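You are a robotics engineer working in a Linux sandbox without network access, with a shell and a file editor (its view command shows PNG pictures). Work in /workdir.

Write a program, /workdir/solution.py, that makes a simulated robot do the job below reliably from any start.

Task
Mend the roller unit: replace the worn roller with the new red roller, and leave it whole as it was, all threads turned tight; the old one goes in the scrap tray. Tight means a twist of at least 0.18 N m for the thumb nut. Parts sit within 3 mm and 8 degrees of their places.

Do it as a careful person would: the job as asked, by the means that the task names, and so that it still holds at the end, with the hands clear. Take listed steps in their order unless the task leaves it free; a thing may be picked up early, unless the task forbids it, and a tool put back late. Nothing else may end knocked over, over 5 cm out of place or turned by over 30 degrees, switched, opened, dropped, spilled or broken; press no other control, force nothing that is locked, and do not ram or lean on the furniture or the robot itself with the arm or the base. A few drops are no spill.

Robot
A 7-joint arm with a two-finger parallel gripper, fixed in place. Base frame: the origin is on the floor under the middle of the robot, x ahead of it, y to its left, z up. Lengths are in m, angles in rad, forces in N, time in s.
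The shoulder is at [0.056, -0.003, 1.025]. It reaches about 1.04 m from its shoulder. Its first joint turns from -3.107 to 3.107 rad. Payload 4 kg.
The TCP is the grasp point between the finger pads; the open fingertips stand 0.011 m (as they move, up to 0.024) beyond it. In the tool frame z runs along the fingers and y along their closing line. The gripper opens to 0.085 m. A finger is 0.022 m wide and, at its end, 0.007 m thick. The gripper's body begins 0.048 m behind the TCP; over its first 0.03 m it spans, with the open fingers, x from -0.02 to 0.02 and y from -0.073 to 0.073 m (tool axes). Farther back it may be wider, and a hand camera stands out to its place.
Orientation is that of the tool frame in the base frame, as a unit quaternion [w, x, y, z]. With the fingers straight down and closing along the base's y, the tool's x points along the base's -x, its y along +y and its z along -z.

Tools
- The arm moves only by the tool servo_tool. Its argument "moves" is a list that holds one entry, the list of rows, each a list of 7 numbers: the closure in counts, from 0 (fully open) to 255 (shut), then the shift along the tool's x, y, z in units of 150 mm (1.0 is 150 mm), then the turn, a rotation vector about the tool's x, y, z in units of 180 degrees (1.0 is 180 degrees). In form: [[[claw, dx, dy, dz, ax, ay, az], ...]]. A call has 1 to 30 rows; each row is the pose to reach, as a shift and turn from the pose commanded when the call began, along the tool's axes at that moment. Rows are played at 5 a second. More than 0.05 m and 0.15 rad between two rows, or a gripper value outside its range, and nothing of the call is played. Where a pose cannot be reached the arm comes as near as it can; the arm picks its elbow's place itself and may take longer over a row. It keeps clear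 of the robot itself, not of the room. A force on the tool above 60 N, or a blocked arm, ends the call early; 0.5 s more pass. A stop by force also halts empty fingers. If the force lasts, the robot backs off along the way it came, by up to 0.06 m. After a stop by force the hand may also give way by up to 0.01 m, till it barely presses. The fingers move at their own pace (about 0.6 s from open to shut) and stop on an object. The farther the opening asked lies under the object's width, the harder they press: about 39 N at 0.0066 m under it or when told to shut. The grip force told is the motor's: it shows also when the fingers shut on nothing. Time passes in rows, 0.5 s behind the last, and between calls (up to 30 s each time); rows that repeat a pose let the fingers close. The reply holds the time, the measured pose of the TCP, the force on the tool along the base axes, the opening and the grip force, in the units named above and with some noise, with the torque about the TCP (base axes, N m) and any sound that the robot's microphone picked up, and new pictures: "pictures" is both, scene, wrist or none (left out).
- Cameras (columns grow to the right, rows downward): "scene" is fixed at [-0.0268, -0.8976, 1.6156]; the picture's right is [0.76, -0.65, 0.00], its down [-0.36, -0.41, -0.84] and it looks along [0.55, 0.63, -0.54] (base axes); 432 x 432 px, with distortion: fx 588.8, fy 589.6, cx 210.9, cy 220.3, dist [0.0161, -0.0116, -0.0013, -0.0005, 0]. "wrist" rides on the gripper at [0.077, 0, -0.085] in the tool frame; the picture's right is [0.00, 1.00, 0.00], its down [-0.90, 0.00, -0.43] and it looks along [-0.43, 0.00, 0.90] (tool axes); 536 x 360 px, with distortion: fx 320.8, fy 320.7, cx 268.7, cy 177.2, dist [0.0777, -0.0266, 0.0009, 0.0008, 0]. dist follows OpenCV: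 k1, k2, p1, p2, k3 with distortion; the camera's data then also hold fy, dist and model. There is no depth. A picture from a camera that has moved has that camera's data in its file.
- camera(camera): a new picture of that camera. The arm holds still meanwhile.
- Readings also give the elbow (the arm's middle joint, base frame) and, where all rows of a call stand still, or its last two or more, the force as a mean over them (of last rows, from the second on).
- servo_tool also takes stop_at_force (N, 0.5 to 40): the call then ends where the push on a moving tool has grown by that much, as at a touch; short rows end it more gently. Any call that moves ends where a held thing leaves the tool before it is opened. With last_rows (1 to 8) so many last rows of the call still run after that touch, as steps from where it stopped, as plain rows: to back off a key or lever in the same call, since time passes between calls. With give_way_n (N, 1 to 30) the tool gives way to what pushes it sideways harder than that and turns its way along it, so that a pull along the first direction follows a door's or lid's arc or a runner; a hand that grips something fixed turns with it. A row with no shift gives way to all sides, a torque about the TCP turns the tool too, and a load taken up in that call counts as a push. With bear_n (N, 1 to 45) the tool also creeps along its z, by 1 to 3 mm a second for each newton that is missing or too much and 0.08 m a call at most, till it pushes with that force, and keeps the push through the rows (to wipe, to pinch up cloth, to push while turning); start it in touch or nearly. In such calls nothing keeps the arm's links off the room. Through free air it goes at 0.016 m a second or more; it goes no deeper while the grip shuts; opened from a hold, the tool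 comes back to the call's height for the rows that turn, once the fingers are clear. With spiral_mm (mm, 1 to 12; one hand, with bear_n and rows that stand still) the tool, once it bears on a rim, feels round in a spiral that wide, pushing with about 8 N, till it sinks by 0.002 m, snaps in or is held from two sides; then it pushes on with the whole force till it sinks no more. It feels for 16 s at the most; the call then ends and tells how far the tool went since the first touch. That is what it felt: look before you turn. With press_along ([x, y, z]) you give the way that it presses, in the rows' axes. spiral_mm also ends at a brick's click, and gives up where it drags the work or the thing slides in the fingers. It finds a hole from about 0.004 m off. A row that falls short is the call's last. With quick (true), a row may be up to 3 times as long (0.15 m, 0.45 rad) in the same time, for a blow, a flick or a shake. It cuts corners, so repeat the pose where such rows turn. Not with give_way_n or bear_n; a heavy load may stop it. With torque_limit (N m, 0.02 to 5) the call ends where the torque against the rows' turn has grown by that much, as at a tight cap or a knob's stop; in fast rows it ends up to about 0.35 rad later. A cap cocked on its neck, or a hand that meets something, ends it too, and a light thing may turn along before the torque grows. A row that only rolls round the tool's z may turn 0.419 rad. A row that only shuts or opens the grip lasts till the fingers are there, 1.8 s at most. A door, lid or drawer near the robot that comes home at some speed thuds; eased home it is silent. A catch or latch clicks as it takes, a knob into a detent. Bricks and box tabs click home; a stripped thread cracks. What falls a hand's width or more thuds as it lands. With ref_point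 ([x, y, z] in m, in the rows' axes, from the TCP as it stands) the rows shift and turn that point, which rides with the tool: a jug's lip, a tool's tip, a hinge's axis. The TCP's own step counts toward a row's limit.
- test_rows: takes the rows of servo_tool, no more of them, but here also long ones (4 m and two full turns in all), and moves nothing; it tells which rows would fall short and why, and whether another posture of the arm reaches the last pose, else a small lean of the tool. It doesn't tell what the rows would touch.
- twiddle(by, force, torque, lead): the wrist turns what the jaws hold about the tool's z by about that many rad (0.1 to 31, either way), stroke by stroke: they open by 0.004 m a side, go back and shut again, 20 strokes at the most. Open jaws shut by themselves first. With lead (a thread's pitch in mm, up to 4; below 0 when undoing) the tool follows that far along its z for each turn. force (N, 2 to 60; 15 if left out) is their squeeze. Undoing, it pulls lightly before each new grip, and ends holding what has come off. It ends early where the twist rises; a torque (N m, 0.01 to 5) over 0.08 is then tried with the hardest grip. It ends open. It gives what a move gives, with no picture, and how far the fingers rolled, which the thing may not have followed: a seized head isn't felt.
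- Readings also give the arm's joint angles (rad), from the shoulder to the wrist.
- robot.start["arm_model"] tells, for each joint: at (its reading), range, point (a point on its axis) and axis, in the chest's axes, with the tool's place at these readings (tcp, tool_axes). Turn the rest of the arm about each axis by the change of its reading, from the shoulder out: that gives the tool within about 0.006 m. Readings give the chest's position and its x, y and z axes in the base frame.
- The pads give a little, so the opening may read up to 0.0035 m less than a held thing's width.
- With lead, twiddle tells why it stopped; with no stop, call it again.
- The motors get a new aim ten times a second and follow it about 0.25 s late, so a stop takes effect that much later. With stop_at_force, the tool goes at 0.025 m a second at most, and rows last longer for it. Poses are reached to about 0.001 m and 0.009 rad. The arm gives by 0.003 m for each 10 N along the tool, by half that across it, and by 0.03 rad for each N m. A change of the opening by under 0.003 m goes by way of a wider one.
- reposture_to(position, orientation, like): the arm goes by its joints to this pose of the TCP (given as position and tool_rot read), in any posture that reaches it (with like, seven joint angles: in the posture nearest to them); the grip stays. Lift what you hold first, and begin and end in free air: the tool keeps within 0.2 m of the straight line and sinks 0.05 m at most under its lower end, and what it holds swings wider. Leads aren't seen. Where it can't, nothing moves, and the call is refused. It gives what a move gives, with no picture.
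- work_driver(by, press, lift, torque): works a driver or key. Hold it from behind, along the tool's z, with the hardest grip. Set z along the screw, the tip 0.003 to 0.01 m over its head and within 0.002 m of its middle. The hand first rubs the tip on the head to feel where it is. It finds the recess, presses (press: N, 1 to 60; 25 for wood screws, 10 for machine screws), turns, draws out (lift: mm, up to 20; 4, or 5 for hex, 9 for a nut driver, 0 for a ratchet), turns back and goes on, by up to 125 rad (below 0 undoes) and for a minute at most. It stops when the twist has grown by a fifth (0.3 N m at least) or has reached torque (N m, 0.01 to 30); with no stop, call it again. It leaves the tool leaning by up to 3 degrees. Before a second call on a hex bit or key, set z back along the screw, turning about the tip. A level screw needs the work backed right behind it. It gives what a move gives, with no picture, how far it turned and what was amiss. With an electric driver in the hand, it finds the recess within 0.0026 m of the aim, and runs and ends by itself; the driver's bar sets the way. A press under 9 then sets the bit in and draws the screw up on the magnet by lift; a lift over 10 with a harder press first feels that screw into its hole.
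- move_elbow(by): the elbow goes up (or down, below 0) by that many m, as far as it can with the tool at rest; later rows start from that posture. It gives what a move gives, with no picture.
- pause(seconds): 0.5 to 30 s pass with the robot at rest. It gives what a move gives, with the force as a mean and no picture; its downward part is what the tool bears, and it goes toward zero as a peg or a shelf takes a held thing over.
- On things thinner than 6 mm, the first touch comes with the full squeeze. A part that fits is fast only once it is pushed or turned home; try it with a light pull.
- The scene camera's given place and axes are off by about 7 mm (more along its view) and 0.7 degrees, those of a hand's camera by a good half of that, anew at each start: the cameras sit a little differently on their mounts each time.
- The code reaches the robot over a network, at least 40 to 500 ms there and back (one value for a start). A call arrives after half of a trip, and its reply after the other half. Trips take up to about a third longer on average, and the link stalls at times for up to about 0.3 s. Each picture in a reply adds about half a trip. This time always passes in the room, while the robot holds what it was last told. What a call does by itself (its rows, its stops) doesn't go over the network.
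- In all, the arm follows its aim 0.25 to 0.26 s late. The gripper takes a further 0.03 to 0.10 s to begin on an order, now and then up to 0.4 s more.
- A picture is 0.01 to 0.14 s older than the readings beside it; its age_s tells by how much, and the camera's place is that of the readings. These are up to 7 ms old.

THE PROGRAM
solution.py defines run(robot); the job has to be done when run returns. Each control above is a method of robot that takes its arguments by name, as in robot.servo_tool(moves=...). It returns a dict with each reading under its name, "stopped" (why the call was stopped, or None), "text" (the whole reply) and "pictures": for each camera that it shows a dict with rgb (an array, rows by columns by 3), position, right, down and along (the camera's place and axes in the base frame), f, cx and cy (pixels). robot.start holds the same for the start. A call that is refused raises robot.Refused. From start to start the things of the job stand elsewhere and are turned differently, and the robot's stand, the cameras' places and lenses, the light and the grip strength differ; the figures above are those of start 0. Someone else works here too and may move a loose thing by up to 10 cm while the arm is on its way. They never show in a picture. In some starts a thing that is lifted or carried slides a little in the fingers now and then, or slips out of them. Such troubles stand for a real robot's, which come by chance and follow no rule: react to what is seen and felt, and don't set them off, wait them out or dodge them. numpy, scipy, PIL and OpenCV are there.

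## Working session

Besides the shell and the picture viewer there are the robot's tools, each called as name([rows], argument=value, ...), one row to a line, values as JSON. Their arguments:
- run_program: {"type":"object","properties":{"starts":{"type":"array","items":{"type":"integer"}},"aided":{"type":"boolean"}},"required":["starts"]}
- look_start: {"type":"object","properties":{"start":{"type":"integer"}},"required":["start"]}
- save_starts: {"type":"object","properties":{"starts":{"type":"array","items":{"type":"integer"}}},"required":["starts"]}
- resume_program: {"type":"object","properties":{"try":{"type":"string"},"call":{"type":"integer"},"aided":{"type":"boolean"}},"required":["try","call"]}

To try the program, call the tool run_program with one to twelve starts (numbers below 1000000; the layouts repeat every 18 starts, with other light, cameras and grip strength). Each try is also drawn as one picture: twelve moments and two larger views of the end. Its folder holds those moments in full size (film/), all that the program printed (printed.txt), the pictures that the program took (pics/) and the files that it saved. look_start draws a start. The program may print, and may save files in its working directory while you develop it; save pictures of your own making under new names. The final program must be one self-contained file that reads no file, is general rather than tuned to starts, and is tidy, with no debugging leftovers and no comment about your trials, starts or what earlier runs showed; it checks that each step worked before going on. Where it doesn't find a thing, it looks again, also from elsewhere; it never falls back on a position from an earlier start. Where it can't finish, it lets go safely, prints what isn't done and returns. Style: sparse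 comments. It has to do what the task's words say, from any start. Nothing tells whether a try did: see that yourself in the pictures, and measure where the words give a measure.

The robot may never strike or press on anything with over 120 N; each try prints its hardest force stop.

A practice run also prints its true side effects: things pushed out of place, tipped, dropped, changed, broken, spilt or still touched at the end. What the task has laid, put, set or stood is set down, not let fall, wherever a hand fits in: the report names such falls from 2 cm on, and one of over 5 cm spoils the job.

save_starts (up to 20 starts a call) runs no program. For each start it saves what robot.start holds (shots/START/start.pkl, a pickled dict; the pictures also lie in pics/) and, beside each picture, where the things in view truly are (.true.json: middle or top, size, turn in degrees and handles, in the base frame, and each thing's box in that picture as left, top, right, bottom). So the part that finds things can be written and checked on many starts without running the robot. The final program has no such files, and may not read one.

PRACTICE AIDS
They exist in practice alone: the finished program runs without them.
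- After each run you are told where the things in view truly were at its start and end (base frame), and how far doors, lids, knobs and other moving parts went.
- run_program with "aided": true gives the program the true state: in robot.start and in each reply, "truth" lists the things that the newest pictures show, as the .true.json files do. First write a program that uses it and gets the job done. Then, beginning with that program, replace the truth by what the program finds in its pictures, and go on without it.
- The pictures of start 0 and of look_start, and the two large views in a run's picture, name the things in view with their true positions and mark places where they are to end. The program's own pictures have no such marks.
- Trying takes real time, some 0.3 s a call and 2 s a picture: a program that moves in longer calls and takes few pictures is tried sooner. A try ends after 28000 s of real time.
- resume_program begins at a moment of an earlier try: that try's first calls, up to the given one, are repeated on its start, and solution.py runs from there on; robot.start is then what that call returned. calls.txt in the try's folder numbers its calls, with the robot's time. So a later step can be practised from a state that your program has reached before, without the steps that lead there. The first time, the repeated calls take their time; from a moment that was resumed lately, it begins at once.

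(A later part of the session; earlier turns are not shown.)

```bash
cd /workdir; cat dev/src/5_job.py
```

```text
# ---------------------------------------------------------------- the job

BENCH_HEIGHT = 0.74     # a first guess; the bench is then felt
ATTEMPTS = 12
FOUND = 0.45            # evidence for a loose part
SEATED = 0.3            # evidence for a part on its studs, which hide some of it
TIGHT = 0.3             # N m; the task asks for 0.18 at least
PITCHES = (np.radians(-35), np.radians(55))


class Job:
    def __init__(self, robot):
        self.arm = Arm(robot)
        self.bench = Bench(BENCH_HEIGHT)
        self.nuts = [replace(NUT, name=f"{side} thumb nut", station=x, berth=(1.6 * x, 0.185))
                     for side, x in zip(("left", "right"), STUDS)]
        self.sleeves = [replace(SLEEVE, name=f"{side} spacer sleeve", station=x, berth=(1.55 * x, 0.125))
                        for side, x in zip(("left", "right"), STUDS)]
        self.guard = replace(GUARD, berth=(0.0, 0.21))
        self.plate = replace(PLATE, berth=(0.0, 0.13))
        self.collar = replace(COLLAR, berth=(-0.14, 0.075))
        self.worn = replace(ROLLER, name="worn roller", colour="brown", berth=(0.0, 0.13))
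        self.new = replace(ROLLER, berth=(0.0, 0.13))
        self.tray = replace(TRAY)
        self.bench.parts = [*self.nuts, *self.sleeves, self.guard, self.plate, self.collar,
                            self.worn, self.new, self.tray]
        self.carried, self.grip = None, None
        self.failed_grasps = []

    def steps(self):
        def strip(part):
            return f"take off the {part.name}", lambda: self.transfer(part, self.is_aside, self.park)

        def refit(part):
            return f"fit the {part.name}", lambda: self.transfer(part, self.is_seated, self.insert)

        def tighten(nut):
            return f"tighten the {nut.name}", lambda: self.tighten(nut)

        def discard():
            self.transfer(self.worn, self.is_in_tray, self.scrap)

        return [("find the unit, the tray and the red roller", self.survey),
                *map(strip, [*self.nuts, self.guard, *self.sleeves, self.plate]),
                ("tell which roller is worn", self.find_worn), strip(self.collar),
                ("put the worn roller in the scrap tray", discard),
                *map(refit, [self.new, self.collar, self.plate, *self.sleeves[::-1], self.guard, *self.nuts[::-1]]),
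                *map(tighten, self.nuts),
                ("check the finished unit", self.inspect), ("check the scrap tray", discard)]

    # ------------------------------------------------------------ getting about

    @property
    def held(self):
        return self.carried if self.arm.holding else None

    def hand_and_load(self):
        points = hand_points(max(self.arm.gap, self.arm.opening))
        return np.vstack([points, self.held.points(self.grip)]) if self.held else points

    def travel(self, goal):
        """Go to the goal, or as low over it as is safe, clearing everything on the way."""
        arm, bench = self.arm, self.bench
        start, end = arm.now, arm.state(goal)
        count = int(max(1, norm(end[:2] - start[:2]) / 0.02, norm(end[3:] - start[3:]) / 0.11)) + 2
        states, body = np.linspace(start, end, count), self.hand_and_load()
        points = np.array([arm.leaned(arm.pose_of(state)).out(body) for state in states])
        room = np.minimum(bench.headroom(points, 0.018, bench.obstacles(self.held)) - 0.008,
                          points[..., 2].min(1) - bench.level - 0.058)
        heights = states[:, 2] + np.maximum(-room, 0)
        lowest = heights[-1]
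        heights = np.max([heights, np.r_[heights[1:], 0], np.r_[0, heights[:-1]]], axis=0)
        states[:, 2] = np.minimum(np.maximum.accumulate(heights), np.maximum.accumulate(heights[::-1])[::-1])
        if arm.follow([*states, np.r_[end[:2], lowest, end[3:]]], 0.022 if self.held else 0.03):
            arm.rise(0.02)
            raise Mishap("the hand met something on its way")

    def view_from(self, position, yaw):
        self.travel(Pose(position, tool_axes(yaw)))
        return self.arm.look()

    def view_of_unit(self, x, y, z, turned=0.0):
        return self.view_from(self.bench.unit.out([x, y, z]), self.bench.unit.heading + turned)

    def lower(self, goal, slack):
        """Sink towards the goal, slowly for the last of the slack. True if something is touched."""
        if self.arm.pose.p[2] > goal.p[2] + slack + 0.004 and self.arm.feel(goal.shifted(UP * slack), 4, 0.004):
            return True
        return self.arm.feel(goal, 3, 0.0015)

    # ------------------------------------------------------------ the survey

    def survey(self):
        arm, bench = self.arm, self.bench
        arm.fingers(WIDEST)
        arm.unfold((0.52, 0.0, bench.level + 0.38))
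        views = []
        for x, yaw in ((0.55, PI / 2), (0.66, 1.5 * PI)):
            for y in np.linspace(0.3, -0.42, 5) * np.sin(yaw):
                arm.follow([arm.state(Pose(vec(x, y, bench.level + 0.38), tool_axes(yaw)))], 0.035)
                views.append(arm.look())
            if self.find_unit(views) and self.find_loose(self.tray, views):
                break
        else:
            raise Trouble("the roller unit or the scrap tray is not to be seen")
        self.find_loose(self.new, views)
        bench.chart(views)
        self.feel_bench()
        views += self.calibrate(views)
        for part in (self.tray, self.new):
            self.find_loose(part, views)
        bench.chart(views)
        if not self.new.pose:
            self.new.pose, self.new.lost = bench.unit, True
            self.locate(self.new)

    def on_bare_bench(self, view, part, pose):
        """Tells a thing on the bench from its picture on the leaflet."""
        return view.share("bench", pose.out(part.contour(0.02))) > 0.4

    def find_unit(self, views):
        bench, found = self.bench, []
        footprint = replace(GUARD, size=(0.129, 0.04, 0))
        for view in views:
            below = vec(*view.cam.p[:2], bench.level + GUARD.seat)
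            for _, pose in sightings(view, self.guard, below + lattice(0.4, 0.004), 0.004)[:3]:
                rough = Pose(pose.p - UP * GUARD.seat, spin(pose.heading % PI))
                score, unit = view.align(unit_outline, rough, lattice(0.012, 0.001), np.linspace(-0.03, 0.03, 5))
                if score > 0.4 and self.on_bare_bench(view, footprint, unit):
                    found.append((score * view.sees(unit.out(footprint.contour(0))).mean(), unit))
        if found:
            self.place_unit(max(found, key=lambda item: item[0])[1])
        return bool(found)

    def place_unit(self, unit):
        bench = self.bench
        bench.unit = unit
        bench.fixed = [Box(unit, *corners) for corners in FRAME + [block(0.012, 0.012, 0.085, x) for x in SHAFTS]]
        for part in (*self.nuts, *self.sleeves, self.guard, self.plate):
            part.pose = bench.seat(part)

    def find_loose(self, part, views):
        step, found = 0.008, []
        for view in views:
            places = self.bench.places(part, view.cam.p, 0.45, step)
            places = places[places[:, 2] < self.bench.level + 0.001]
            for score, pose in sightings(view, part, places, step, self.bench.obstacles(part))[:3]:
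                if score > FOUND and self.on_bare_bench(view, part, pose):
                    found.append((score * view.sees(pose.out(part.contour(0))).mean(), pose))
        if found:
            part.pose = max(found, key=lambda item: item[0])[1]
        return bool(found)

    def feel_bench(self):
        arm, bench = self.arm, self.bench
        axes = tool_axes(bench.unit.heading)
        probe = Pose(UP * fingertip(0), axes)
        goal = probe.shifted(self.free_spot(self.sleeves[0], np.eye(3), [Grasp(probe, 0.0, 0.03)]))
        arm.fingers(SHUT)
        self.travel(goal)
        if not self.lower(goal.shifted(-UP * 0.015), 0.025):
            raise Trouble("the bench is not where it seemed to be")
        arm.stay(8, bear_n=3)
        bench.level = arm.pose.p[2] - fingertip(0)
        arm.rise(0.06)
        arm.fingers(WIDEST)

    def calibrate(self, earlier):
        """Views from all round give the unit's place and the error of the camera's mount."""
        bench = self.bench
        unit = Pose(vec(*bench.unit.p[:2], bench.level), bench.unit.R)
        views = [self.view_of_unit(*place) for place in ((-0.05, 0, 0.2), (0.088, 0, 0.165), (0, 0.02, 0.19, PI / 2),
                                                         (-0.088, 0, 0.165, PI), (0.05, 0, 0.2, PI))]
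        mount = np.zeros(6)
        for _ in range(2):
            seen = [view.align(unit_outline, unit, lattice(0.016, 0.0006), np.linspace(-0.03, 0.03, 7))[1]
                    for view in views]
            slopes = np.vstack([np.c_[np.eye(2), -view.cam.R[:2]] for view in views] + [0.1 * np.eye(5)[2:]])
            shifts = np.concatenate([(pose.p - unit.p)[:2] for pose in seen] + [np.zeros(3)])
            solved = np.linalg.lstsq(slopes, shifts, rcond=None)[0]
            mount[:3] += solved[2:]
            unit = Pose(unit.p + vec(*solved[:2], 0), spin(np.median([pose.heading for pose in seen])))
            unit = fit(views, unit_outline, unit, (0.01, 0.01, 0.0003, 1e-6, 1e-6, 0.03),
                       reaches=(6, 4, 2.5, 1.5, 1.5), mount=mount)
            if min(view.support(unit_outline, unit) for view in views) > 0.7:
                break
        else:
            raise Trouble("the views of the unit do not agree")
        self.arm.eye *= Pose(mount[:3], turn(mount[3:]))
        for view in earlier:
            view.correct(mount)
        bench.level = unit.p[2]
        self.place_unit(unit)
        return views

    def find_worn(self):
        bench = self.bench
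        self.arm.fingers(WIDEST)
        for place in ((0.02, 0, 0.17), (-0.02, 0, 0.17, PI), (0, 0.02, 0.17, PI / 2)):
            view = self.view_of_unit(*place)
            rim = circle(0.0135, self.worn.seat + self.worn.size[2])[:, :3]
            brown = [view.share("brown", bench.unit.out(rim + vec(x, 0, 0))) for x in SHAFTS]
            if max(brown) > 0.5 and max(brown) - sorted(brown)[1] > 0.25:
                break
        else:
            raise Trouble("no roller looks worn")
        station = SHAFTS[int(np.argmax(brown))]
        del bench.fixed[len(FRAME) + SHAFTS.index(station)]
        self.worn.station = self.new.station = self.collar.station = station
        self.worn.pose, self.collar.pose = bench.seat(self.worn), bench.seat(self.collar)

    # ------------------------------------------------------------ finding a part

    def over_seat(self, part, within=0.003):
        seat = self.bench.seat(part)
        return part.upright and norm((part.pose.p - seat.p)[:2]) < within and part.pose.p[2] > seat.p[2] - 0.004

    def is_seated(self, part):
        return self.over_seat(part) and part.pose.p[2] < self.bench.seat(part).p[2] + 0.0015

    def is_aside(self, part):
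        away = Box(self.bench.unit, *BASE).plan_distance(part.points(part.pose)).min()
        return part.upright and away > 0.02 and part.pose.p[2] < self.bench.level + 0.002

    def is_in_tray(self, part):
        return (np.abs(self.tray.pose.into(part.pose.out(UP * part.middle))) < vec(0.06, 0.045, 0.035)).all()

    def locate(self, part):
        """Bring the part's pose up to date; the open hand ends above it."""
        if self.over_seat(part, 0.03) and self.see_on_studs(part):
            return
        if not part.lost and not self.over_seat(part) and self.see_loose(part, part.pose):
            return
        part.lost, near, step = True, part.pose.p, 0.008 if part.round else 0.004
        for view in self.lookouts(near):
            places = self.bench.places(part, self.arm.pose.p, 0.3, step)
            for score, pose in sightings(view, part, places, step, self.bench.obstacles(part))[:2]:
                if score > 0.8 * FOUND and self.see_loose(part, pose):
                    return
        raise Trouble(f"the {part.name} is not to be found")

    def lookouts(self, near):
        """Views of a place from three sides, then of the bench further and further from it."""
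        bench = self.bench
        self.arm.fingers(WIDEST)
        spots = vec(*near[:2], bench.level + 0.2) + lattice(0.8, 0.15)
        spots = spots[(bench.bare_around(spots) > 0) | (norm((spots - near)[:, :2]) < 0.01)]
        for k, spot in enumerate(spots):
            for turned in (0, PI, PI / 2) if k == 0 else (PI * (k % 2),):
                goal = self.arm.leaned(Pose(spot, tool_axes(bench.unit.heading + turned)))
                if self.arm.reaches(goal):
                    self.travel(goal)
                    yield self.arm.look()

    def see_on_studs(self, part):
        """Look whether the part sits on its studs, at its seat or anywhere above it."""
        seat = self.bench.seat(part)
        rises = np.outer(np.arange(0, self.stud_top(part) - part.seat + 0.002, 0.0005), UP)
        self.arm.fingers(part.width + 0.014)
        for turned in (0, PI):
            self.travel(Grasp.of(part, seat, seat.heading + turned).pose.shifted(UP * 0.035))
            view = self.arm.look()
            rough = [view.align(part.outline, seat.shifted(shift), rises) for shift in lattice(0.0008, 0.0007)]
            pose = max(rough, key=lambda item: item[0] - 3 * (item[1].p[2] - seat.p[2]))[1]
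            pose = fit([view], part.outline, Pose(vec(*seat.p[:2], pose.p[2]), seat.R),
                       (0.0002, 0.0002, 0.002, 1e-5, 1e-5, 0.003))
            if evidence(view, part, pose) > SEATED:
                # Play on the studs looks like a small change of height.
                part.pose, part.lost = pose if part.is_nut or pose.p[2] > seat.p[2] + 0.0035 else seat, False
                return True
        return False

    def stud_top(self, part):
        return SHAFT_TOP if part.round and part.station in SHAFTS else STUD_TOP

    def see_loose(self, part, guess):
        """Look closely at the place where a loose part is thought to be."""
        bench, obstacles = self.bench, self.bench.obstacles(part)
        for _ in range(3):
            grasp = self.choose_grasp(part, guess)
            if grasp is None:
                return False
            self.arm.fingers(max(grasp.opening, 0.04))
            self.travel(grasp.pose.shifted(UP * 0.03))
            view = self.arm.look()
            pose = view.align(part.outline, guess, lattice(0.005, 0.0006), blockers=obstacles)[1]
            pose = fit([view], part.outline, pose, SLIDING, blockers=obstacles)
            found = [(evidence(view, part, pose, obstacles), pose)]
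            if found[0][0] < 0.65 or part.lost:
                step = 0.008 if part.round else 0.004
                found += sightings(view, part, bench.places(part, guess.p, 0.025, step), step, obstacles)
            score, pose = max(found, key=lambda item: item[0])
            if score < FOUND:
                return False
            if not part.round:
                pose = Pose(pose.p, spin(part.pose.heading + wrap(pose.heading - part.pose.heading, PI)))
< truncated lines 297-354 >
....R) - part.pose.heading) @ part.pose.R)
        self.carried, self.grip = part, grasp.inverse() * part.pose
        self.grip.p += (grasp.p - self.arm.pose.p) @ grasp.R * vec(1, 0, 1)
        self.arm.holding = self.arm.gap

    def pick(self, part):
        if not self.over_seat(part):
            grasp = self.choose_grasp(part, part.pose)
            if grasp is None:
                raise Trouble(f"the {part.name} is out of reach")
            if part is self.plate and grasp.room < 0:
                self.draw_clear(part)
                raise Mishap("it lay too close to the unit to be gripped")
            self.close_on(grasp)
            self.take_hold(part, grasp.pose)
            return self.lift(0.02)
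        if part.is_nut:
            self.unscrew(part)
        else:
            grasp = Grasp.of(part, part.pose, self.bench.unit.heading)
            self.close_on(grasp)
            self.take_hold(part, grasp.pose)
        self.lift(self.bench.level + self.stud_top(part) + 0.008 - (self.arm.pose * self.grip).p[2])

    def draw_clear(self, plate):
        """Slide the plate away from the unit by its outer lip."""
        arm, away = self.arm, plate.pose.R[:, 1]
        away = away * np.sign(away @ (plate.pose.p - self.bench.unit.p))
        tips = plate.pose.p + 0.012 * away + UP * fingertip(0)
        hook = Pose(tips, tool_axes(np.arctan2(-away[1], -away[0])))
        arm.fingers(SHUT)
        self.travel(hook)
        self.lower(hook, 0.02)
        arm.feel(arm.pose.shifted(UP * 0.002 + away * 0.045), 15, 0.004)
        arm.rise(0.03)
        plate.pose = plate.pose.shifted(away * max(0.0, away @ (arm.pose.p - tips) - 0.003))

    def lift(self, height):
        start = self.arm.pose
        for force in (8, 12, 16):
            if not self.arm.feel(start.shifted(UP * height), force, 0.004):
                return
        self.arm.feel(start, 5)
        self.arm.fingers(self.arm.gap + 0.012)
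        raise Mishap("it does not lift off")

    # ------------------------------------------------------------ setting down

    def free_spot(self, part, axes, grasps, shunned=()):
        """The spot nearest the part's berth with room for it and for these grasps of it."""
        bench, obstacles = self.bench, self.bench.obstacles(part)
        # The parts that are fitted again must leave the hand room as well.
        obstacles.append(Box(bench.unit, *block(0.104, 0.03, 0.126)))
        body = part.points(Pose(np.zeros(3), axes))
        body[:, 2] += 0.001 - body[:, 2].min()
        hand = np.vstack([grasp.points() for grasp in grasps])
        spots = bench.unit.out([*part.berth, 0]) + lattice(0.45, 0.0125)
        for spot in spots[bench.bare_around(spots) > 0.04]:
            if (all(self.arm.reaches(grasp.pose.shifted(spot + UP * 0.07)) for grasp in grasps)
                    and all(norm(spot - other) > 0.06 for other in shunned)
                    and Box(bench.unit, *BASE).plan_distance(body + spot).min() > 0.028
                    and bench.headroom(body + spot, 0.02, obstacles) > 0
                    and bench.headroom(hand + spot, 0.012, obstacles) > -0.001):
                return spot
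        raise Trouble(f"there is no room for the {part.name}")

    def set_down(self, part, goal, level, slack=0.018):
        """Lower the held part at the goal till it rests, and let go. False if something is in the way."""
        arm = self.arm
        self.travel(goal)
        goal = goal.shifted(UP * (level - goal.out(self.hand_and_load())[:, 2].min()))
        touched = self.lower(goal.shifted(-UP * 0.008), 0.018)
        if not touched or arm.pose.p[2] > goal.p[2] + slack:
            arm.rise(0.03)
            return False
        part.pose = part.settled(arm.pose * self.grip, level)
        arm.fingers(arm.gap + 0.012)
        arm.rise(0.025)
        return True

    def park(self, part):
        """Set the held part down in its berth, lined up with the unit."""
        bench = self.bench
        heading = bench.unit.heading + (PI / 2 if part.lying else 0)
        level = spin(-part.pose.heading) @ part.pose.R
        berth = bench.unit.out([*part.berth, 0])
        for axes in (spin(heading) @ level, spin(heading + PI) @ level):
            rest = part.settled(Pose(-axes[:, 2] * part.middle, axes), 0.0)
            hand = rest * self.grip.inverse()
            if abs(wrap(yaw_of(hand.R) - self.arm.middle_yaw(berth))) < 2.3:
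                break
        grasps = [Grasp(hand, self.arm.gap, self.arm.gap + 0.014)]
        grasps += [Grasp.of(part, rest, bench.unit.heading, pitch) for pitch in ((0.0,) if part.upright else PITCHES)]
        shunned = []
        for slack in (0.012, 0.018, 0.04):
            shunned.append(self.free_spot(part, axes, grasps, shunned))
            if self.set_down(part, hand.shifted(shunned[-1]), bench.level, slack):
                return
        raise Trouble(f"the {part.name} cannot be set down")

    def stand_up(self, part):
        """Turn a fallen part by a quarter: grip it with the hand leaning one way, set it down leaning the other."""
        bench = self.bench
        yaw = bench.unit.heading
        if part.lying:
            yaw += wrap(part.pose.heading + PI / 2 - yaw, PI)
        pitches = PITCHES if (turn(spin(yaw)[:, 1] * PI / 2) @ part.pose.R)[2, 2] > -0.5 else PITCHES[::-1]
        first, second = grasps = [Grasp.of(part, part.pose, yaw, pitch) for pitch in pitches]
        if (abs(yaw - bench.unit.heading) > 0.5 or part.underside(part.pose) > bench.level + 0.002
                or any(map(first.is_like, self.failed_grasps))
                or not all(self.arm.reaches(grasp.pose.shifted(UP * 0.06)) for grasp in grasps)
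                or min(bench.headroom(grasp.points(), 0.006, bench.obstacles(part)) for grasp in grasps) < 0):
            self.pick(part)
            return self.park(part)
        self.close_on(first)
        self.take_hold(part, first.pose)
        self.lift(0.02)
        if not self.set_down(part, second.pose, bench.level):
            raise Mishap("there is no room to stand it up")

    def scrap(self, part):
        bench, tray = self.bench, self.tray
        for view in self.tray_views():
            places = bench.places(tray, tray.pose.p, 0.15, 0.008)
            found = sightings(view, tray, places, 0.008, bench.obstacles(tray)[:len(bench.fixed)])
            if found and found[0][0] > FOUND and view.sees(found[0][1].out(tray.contour(0))).mean() > 0.7:
                tray.pose = found[0][1]
                break
        else:
            raise Trouble("the scrap tray is not to be found")
        # The fingers open along the tray's length.
        yaws = [tray.pose.heading + side * PI / 2 for side in (-1, 1)]
        yaw = min(yaws, key=lambda yaw: abs(wrap(yaw - self.arm.middle_yaw(tray.pose.p))))
        goal = self.arm.leaned(Pose(tray.pose.p + UP * 0.12, tool_axes(yaw))).shifted(-UP * 0.06)
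        if not self.set_down(part, goal, bench.level + TRAY_FLOOR):
            raise Mishap("it does not go into the tray")

    def tray_views(self):
        heading = self.bench.unit.heading
        for x, y, turned in ((0, 0, 0), (-0.08, 0, 0), (0.08, 0, 0), (0, 0, PI), (0, 0.08, PI / 2)):
            yield self.view_from(self.tray.pose.p + self.bench.unit.R @ vec(x, y, 0.19), heading + turned)

    # ------------------------------------------------------------ fitting

    def gauge(self, part):
        """Look how the part sits in the fingers. True if it has not slid."""
        arm = self.arm
        view, expected = arm.look(), arm.pose * self.grip
        tilt = 0.03 if part.size[0] > 0.015 else 0.002
        middle = Pose(UP * part.middle, np.eye(3))
        pose = view.align(part.outline, expected, np.outer(np.linspace(-0.008, 0.008, 65), arm.pose.R[:, 0]))[1]
        pose = fit([view], part.outline, pose, (0.002, 0.0003, 0.0001, 0.002, tilt, 0.004), axes=arm.pose.R)
        slid = norm((pose * middle).p - (expected * middle).p)
        if evidence(view, part, pose) < SEATED or slid > 0.0015 or norm(rotvec_of(expected.R.T @ pose.R)) > 0.04:
            return False
        self.grip = arm.pose.inverse() * pose
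        return True

    def insert(self, part):
        arm, bench = self.arm, self.bench
        if self.grip.R[2, 2] > -0.998 or arm.gap > part.width + 0.004:
            # A grip that would not do at the unit is changed by way of the bench.
            return self.park(part)
        seat = bench.seat(part)
        if part.is_nut:
            seat.R = spin(arm.middle_yaw(seat.p) + SWING)
        top = bench.level + self.stud_top(part)
        self.travel(seat * self.grip.inverse())
        if not self.gauge(part):
            raise Mishap("it has slid in the fingers")
        goal = seat * self.grip.inverse()
        arm.settle(goal.shifted(UP * (top + 0.004 - seat.p[2])))
        rest = THREAD_LENGTH if part.is_nut else 0.0
        for force in (5, 8, 11, 14):
            if force > 5 and (arm.pose * self.grip).p[2] > top - 0.003:
                arm.stay(2, bear_n=8, spiral_mm=force / 3)
            arm.feel(goal.shifted(UP * (rest - 0.004)), force, 0.001 if part.is_nut else 0.002)
            if arm.pose.p[2] - goal.p[2] < rest + 0.002:
                break
        else:
            self.lift(top + 0.008 - (arm.pose * self.grip).p[2])
            raise Mishap("it does not go onto its studs")
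        if part.is_nut:
            self.screw_on(part)
        else:
            arm.fingers(part.width + 0.014)
        part.pose = bench.seat(part)

    # ------------------------------------------------------------ the nuts

    def nut_comes_away(self):
        """A light pull: a nut on its thread stops the hand at once."""
        start = self.arm.pose
        self.arm.feel(start.shifted(UP * 0.009), 6, 0.001)
        return self.arm.pose.p[2] - start.p[2] > 0.006

    def nut_grasp(self, nut, side):
        seat = self.bench.seat(nut)
        pose = Pose(vec(*seat.p[:2], nut.pose.p[2]), seat.R)
        return Grasp.of(nut, pose, self.arm.middle_yaw(seat.p) + side * SWING)

    def wind_back(self, nut, side):
        """Let go of the nut, and turn the open hand to one end of the wrist's swing."""
        self.arm.holding = 0.0
        self.arm.roll(self.arm.middle_yaw(nut.pose.p) + side * SWING, nut.width + 0.012)
        self.arm.follow([self.arm.state(self.nut_grasp(nut, side).pose)])

    def unscrew(self, nut):
        arm, rise = self.arm, THREAD_PITCH * SWING / PI
        highest = self.bench.seat(nut).p[2] + THREAD_LENGTH
        self.close_on(self.nut_grasp(nut, -1))
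        for _ in range(20):
            arm.roll(arm.middle_yaw(nut.pose.p) + SWING, SHUT, rise)
            if arm.gap < 0.8 * nut.width:
                raise Mishap("the fingers lost the nut")
            nut.pose.p[2] = min(nut.pose.p[2] + rise, highest)
            self.take_hold(nut, self.nut_grasp(nut, 1).pose)
            if self.nut_comes_away():
                return
            self.wind_back(nut, -1)
        raise Trouble(f"the {nut.name} does not come off")

    def screw_on(self, nut):
        arm, sink = self.arm, THREAD_PITCH * SWING / PI
        seat, middle = self.bench.seat(nut), arm.middle_yaw(arm.pose.p)
        start = arm.pose
        for _ in range(3):
            arm.roll(middle - SWING, SHUT, bear_n=5, torque_limit=0.25)
            if not self.nut_comes_away():
                break
            arm.roll(middle + SWING, SHUT)
            arm.settle(start.shifted(UP * 0.005))
            arm.feel(start.shifted(-UP * 0.003), 5, 0.001)
        else:
            raise Mishap("it does not take to its thread")
        nut.pose = seat.shifted(UP * (THREAD_LENGTH - sink))
        for _ in range(16):
            self.wind_back(nut, 1)
            if not arm.roll(middle - SWING, nut.width - 0.003, -sink, torque_limit=0.12):
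                nut.pose.p[2] = max(nut.pose.p[2] - sink, seat.p[2])
            elif nut.pose.p[2] < seat.p[2] + 0.002:
                break
        arm.fingers(nut.width + 0.014)

    def tighten(self, nut):
        """Turn the nut till it resists with the full twist, and again from a fresh grip."""
        arm, grasp = self.arm, self.nut_grasp(nut, 0).pose
        arm.fingers(nut.width + 0.014)
        self.travel(grasp)
        if arm.feel(grasp, 6, 0.004):
            raise Trouble(f"the fingers do not go over the {nut.name}")
        firm = 0
        for _ in range(6):
            self.wind_back(nut, 0)
            arm.settle(grasp)
            stopped = arm.twiddle(by=6, force=15, torque=TIGHT, lead=1000 * THREAD_PITCH)
            firm = firm + 1 if "rose to the torque" in str(stopped) else 0
            if firm == 2:
                return
        raise Trouble(f"the {nut.name} does not get tight")

    # ------------------------------------------------------------ putting it together

    def transfer(self, part, arrived, deliver):
        """Look, then do what the part needs next, till it is seen where it belongs."""
        for _ in range(ATTEMPTS):
            try:
                if self.held:
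                    self.park(part)
                self.locate(part)
                if arrived(part):
                    return
                if part.upright or deliver == self.scrap:
                    self.pick(part)
                    deliver(part)
                else:
                    self.stand_up(part)
            except Mishap as mishap:
                print(f"{part.name}: {mishap}")
                if isinstance(mishap, Slip):
                    part.pose, part.lost = Pose((self.arm.pose * self.grip).p, spin(part.pose.heading)), True
        raise Trouble(f"the {part.name} did not get there in {ATTEMPTS} attempts")

    def inspect(self):
        self.arm.fingers(self.arm.gap + 0.004)
        self.travel(self.arm.pose.shifted(UP * 0.05))
        self.arm.fingers(WIDEST)
        for place in ((0, 0.02, 0.19, PI / 2), (0, 0, 0.2), (0, 0, 0.2, PI)):
            if self.view_of_unit(*place).support(unit_outline, self.bench.unit) > 0.6:
                return
        raise Trouble("the unit does not look as it did")

    def withdraw(self):
        """Set down whatever is held, and take the hand clear."""
        arm = self.arm
        try:
            if self.held:
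                self.park(self.held)
        except (Trouble, arm.robot.Refused):
            if self.held:
                arm.feel(Pose(vec(*arm.pose.p[:2], self.bench.level), arm.pose.R), 3, 0.003)
        arm.fingers(max(arm.opening, min(arm.gap + 0.012, WIDEST)))
        arm.rise(max(0.0, self.bench.level + 0.25 - arm.pose.p[2]))


def run(robot):
    job = Job(robot)
    steps = job.steps()
    try:
        while steps:
            steps[0][1]()
            print("done:", steps.pop(0)[0])
    except (Trouble, robot.Refused) as trouble:
        print("Stopped:", trouble)
        print("Not done:", "; ".join(name for name, _ in steps))
    job.withdraw()
```

```bash
cd /workdir; sed -n 292,358p dev/src/5_job.py; cat dev/harness.py; cat dev/build.sh dev/tools.py dev/ed.py; ls dev runs
```

```text
            score, pose = max(found, key=lambda item: item[0])
            if score < FOUND:
                return False
            if not part.round:
                pose = Pose(pose.p, spin(part.pose.heading + wrap(pose.heading - part.pose.heading, PI)))
            if norm(pose.p - guess.p) < 0.008 and pose.R[:, 2] @ guess.R[:, 2] > 0.95:
                part.pose, part.lost = pose, False
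                return True
            guess = pose
        return False

    # ------------------------------------------------------------ picking up

    def ways_to_grip(self, part, pose):
        """Each as drawback, yaw and width."""
        heading = self.bench.unit.heading
        if abs(pose.R[2, 2]) < 0.5:
            across, along = part.width, part.size[2]
            return [(0.2 * (k % 2 == 0) + 2 * abs(askew), pose.heading + k * PI / 2 + askew,
                     (across if k % 2 else along) + (along if k % 2 else across) * abs(np.sin(askew)))
                    for k, askew in product(range(4), (0, -0.3, 0.3))]
        if part.round:
            return [(0.05 * abs(a), heading + a, part.width) for a in np.arange(-12, 12) * PI / 12]
        ways = [(0.05 * abs(wrap(pose.heading + a - heading)), pose.heading + a, part.width) for a in (0, PI)]
        return ways + [(1.0, pose.heading + a, 2 * HANDLE) for a in (-PI / 2, PI / 2) if part is self.guard]

    def choose_grasp(self, part, pose):
        """The plainest grasp that keeps clear of the neighbours, else the one that comes nearest to it."""
        obstacles = self.bench.obstacles(part)
        # Drawback, margin round the hand, spare opening, and how much higher than usual.
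        squeezes = ((0, 0.008, 0.014, 0), (0.3, 0.003, 0.011, 0), (0.8, 0.001, 0.006, 0), (1.6, 0.001, 0.006, 0.003))
        options = product(self.ways_to_grip(part, pose), squeezes, np.arange(-5, 8) * 0.12)
        best = None
        for (_, yaw, width), (_, margin, spare, higher), pitch in sorted(
                options, key=lambda option: option[0][0] + option[1][0] + 2 * abs(option[2])):
            grasp = Grasp.of(part, pose, yaw, pitch, width, spare, higher)
            if self.arm.reaches(grasp.pose.shifted(UP * 0.06)) and not any(map(grasp.is_like, self.failed_grasps)):
                grasp.room = self.bench.headroom(grasp.points(), margin, obstacles)
                if grasp.room > 0:
                    return grasp
                if best is None or grasp.room > best.room:
                    best = grasp
        return best

    def close_on(self, grasp):
        arm = self.arm
        arm.fingers(grasp.opening)
        if norm((arm.pose.p - grasp.pose.p)[:2]) > 0.004 or norm(rotvec_of(arm.pose.R.T @ grasp.pose.R)) > 0.05:
            self.travel(grasp.pose)
        self.failed_grasps.append(grasp)
        if arm.feel(grasp.pose.shifted(UP * 0.001), 6, 0.004):
            arm.rise(0.03)
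            raise Mishap("the fingers met something on the way down")
        arm.settle(grasp.pose)
        arm.fingers(SHUT)
        if arm.gap < 0.5 * grasp.width:
            arm.fingers(grasp.opening)
            raise Mishap("the fingers did not close on it")
        self.failed_grasps.clear()

    def take_hold(self, part, grasp):
        if part.round and not part.lying:
            part.pose = Pose(part.pose.p, spin(yaw_of(grasp.R) - part.pose.heading) @ part.pose.R)
        self.carried, self.grip = part, grasp.inverse() * part.pose
        self.grip.p += (grasp.p - self.arm.pose.p) @ grasp.R * vec(1, 0, 1)
        self.arm.holding = self.arm.gap



# ---------------------------------------------------------------- test harness
import builtins, pickle, sys, traceback
_run, _evidence = run, evidence
LOG = open("log.txt", "w", buffering=1)
CFG = dict(budget=2000)
STATE = dict(job=None, clock=0, calls=0, pics=0)
def log(*a): builtins.print(*a, file=LOG)
def print(*a):
    log("##", "%.0f" % STATE["clock"], *a)
    if not str(a[0]).startswith("done"): builtins.print("%.0f" % STATE["clock"], *[str(x)[:160] for x in a])
def evidence(view, part, pose, blockers=()):
    e = _evidence(view, part, pose, blockers)
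    if e > 0.25 or sys._getframe(1).f_code.co_name != "sightings":
        log("     ev", sys._getframe(1).f_code.co_name, part.name, "%.2f" % e, np.round(pose.p, 4), "h %.3f up %.2f" % (pose.heading, pose.R[2, 2]))
    return e
class Spent(BaseException): pass
class Tap:
    def __init__(s, robot):
        s.robot, s.start, s.Refused = robot, robot.start, robot.Refused
    def __getattr__(s, name):
        def call(**kw):
            if STATE["clock"] > CFG["budget"] or STATE["calls"] > 1500: raise Spent()
            if "meddle" in CFG: CFG["meddle"](s, name, kw)
            f, who = sys._getframe(1), []
            while f and len(who) < 7 and f.f_code.co_name not in ("run", "<lambda>"):
                who.append(f.f_code.co_name); f = f.f_back
            r = getattr(s.robot, name)(**kw)
            STATE["clock"] = r["clock"]; STATE["calls"] += 1
            w, x, y, z = r["tool_rot"]; R = Rotation.from_quat([x, y, z, w]).as_matrix()
            log(STATE["calls"], "%.1f" % r["clock"], "<".join(w_ for w_ in who if w_ not in ("play", "follow", "stay")), len(kw["moves"][0]) if "moves" in kw else name,
                {k: v for k, v in kw.items() if k not in ("moves", "like")} or "", r["position"], "yaw %.3f tilt %.3f j7 %.2f" % (yaw_of(R), np.arccos(min(1, -R[2, 2])), r["joint angles"][6]),
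                "F", r["contact_force"], "M", r["moment"], "gap", r["finger_gap"], r["grasp_force"], "STOP %s" % r["stopped"] if r.get("stopped") else "",
                *[l for l in r["text"].split("\n") if l.split(":")[0] not in KNOWN])
            for P in r.get("pictures", {}).values():
                STATE["pics"] += 1; job = STATE["job"]
                n = "%03d_%s" % (STATE["pics"], [w_ for w_ in who if w_ not in ("play", "stay", "look", "view_from", "view_of_unit", "<listcomp>")][0])
                pickle.dump(dict(P=P, p=vec(*r["position"]), R=R, gap=r["finger_gap"], eye=(job.arm.eye.p, job.arm.eye.R), truth=r.get("truth"), clock=r["clock"],
                                 unit=job.bench.unit and (job.bench.unit.p, job.bench.unit.R), held=job.held and (job.held.name, job.grip.p, job.grip.R),
                                 parts={q.name: (q.pose.p, q.pose.R, q.lost, q.station) for q in job.bench.parts if q.pose}), open(n + ".pkl", "wb"))
                log("   PIC", n, "; ".join("%s %s y%s t%s" % (t["name"], t.get("centre", t.get("top")), t.get("yaw"), t.get("tilt")) for t in r.get("truth") or [] if "knurled" not in t["name"] and "guide" not in t["name"]))
            return r
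        return call
KNOWN = {"clock", "position", "tool_rot", "contact_force", "moment", "finger_gap", "grasp_force", "joint angles", "elbow", "chest position", "chest axes", "stopped", ""}
_init = Job.__init__
def _hook(self, robot): STATE["job"] = self; _init(self, robot)
Job.__init__ = _hook
def run(robot):
    try: _run(Tap(robot))
    except Spent: builtins.print("BUDGET SPENT")
    except Exception: traceback.print_exc(file=LOG); builtins.print(traceback.format_exc()[-700:])
    builtins.print("clock %(clock).0f calls %(calls)d pics %(pics)d" % STATE)
#!/bin/bash
cd /workdir; cat dev/src/*.py "$@" > solution.py; python3 -c "import ast;ast.parse(open('/workdir/solution.py').read())" && wc -l solution.py
import pickle, glob, os, time
for _f in sorted(glob.glob('/workdir/dev/src/*.py')): exec(compile(open(_f).read(), _f, 'exec'))
def load(f, mount=None):
    d = pickle.load(open(f, 'rb'))
    T = Pose(d['p'], d['R'])
    eye = mount if isinstance(mount, Pose) else Pose(*d['eye']) if 'eye' in d else T.inverse() * camera_pose(d['P'])
    v = View(d['P'], T, d.get('gap', 0.085), eye)
    v.truth = d.get('truth'); v.name = os.path.basename(f)[:-4]; v.extra = d; v.rgb = d['P']['rgb'].astype(np.float32); v.tool = Pose(d['p'], d['R']); v.gap = d.get('gap')
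    return v
def overlay(v, items, sc=3, crop=None, blockers=(), text=''):
    im = cv2.resize(np.clip((v.rgb / 255) ** 0.8 * 255, 0, 255).astype(np.uint8)[:, :, ::-1], None, fx=sc, fy=sc, interpolation=cv2.INTER_CUBIC)
    for outline, pose in items:
        for u in v.trace(outline, pose, blockers)[1]:
            cv2.circle(im, tuple(int(round(t * 4)) for t in (u + 0.5) * sc - 0.5), 4, (255, 0, 255), -1, cv2.LINE_AA, 2)
    if crop is not None:
        u = (v.project(crop[0]) * sc).astype(int); h = int(crop[1] * sc)
        im = cv2.copyMakeBorder(im, 2000, 2000, 2000, 2000, 0)[u[1] + 2000 - h:u[1] + 2000 + h, u[0] + 2000 - h:u[0] + 2000 + h].copy()
    cv2.putText(im, v.name + ' ' + text, (3, 12), 0, 0.4, (0, 255, 255), 1)
    return im
def sheet(ims, cols, out='/tmp/b.png'):
    h = max(i.shape[0] for i in ims); w = max(i.shape[1] for i in ims); rows = -(-len(ims) // cols)
    M = np.zeros((rows * h, cols * w, 3), np.uint8)
    for k, i in enumerate(ims): M[(k // cols) * h:(k // cols) * h + i.shape[0], (k % cols) * w:(k % cols) * w + i.shape[1]] = i
    cv2.imwrite(out, M)
def sub(p, *pairs):
    s=open('/workdir/dev/src/'+p).read()
    for a,b in zip(pairs[::2],pairs[1::2]):
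        assert s.count(a)==1,(p,a,s.count(a))
        s=s.replace(a,b)
    open('/workdir/dev/src/'+p,'w').write(s)
def swap(p, first, last, new):
    """replace from the line starting with first up to (not including) the line starting with last"""
    s=open('/workdir/dev/src/'+p).read()
    assert s.count(first)==1,(first,s.count(first)); i=s.index(first); j=s.index(last,i+1)
    open('/workdir/dev/src/'+p,'w').write(s[:i]+new+s[j:])
dev:
base.py
build.sh
droptest.py
e1.py
e2.py
e3.py
e4.py
e5.py
e6.py
ed.py
harness.py
lg.sh
mk.sh
mk2.sh
mock.py
mock2.py
mont.py
mounts.pkl
mounts2.pkl
p0_head.py
p1_view.py
src
t1.py
t2.py
t3.py
t4.py
t5.py
t6.py
t7.py
t8.py
t9.py
tools.py
u1.py
u2.py
u3.py
u4.py
u5.py
u6.py
units.pkl

runs:
002_start8
003_start8
004_start8
005_start0
005_start1
005_start10
005_start11
005_start14
005_start2
005_start3
005_start5
006_start17
006_start3
006_start5
006_start7
007_start3
008_start0
008_start11
008_start3
008_start5
009_start0
009_start12
009_start14
009_start7
010_start12
011_start12
012_start12
013_start12
014_start12
015_start12
016_start12
017_start12
018_start12
```

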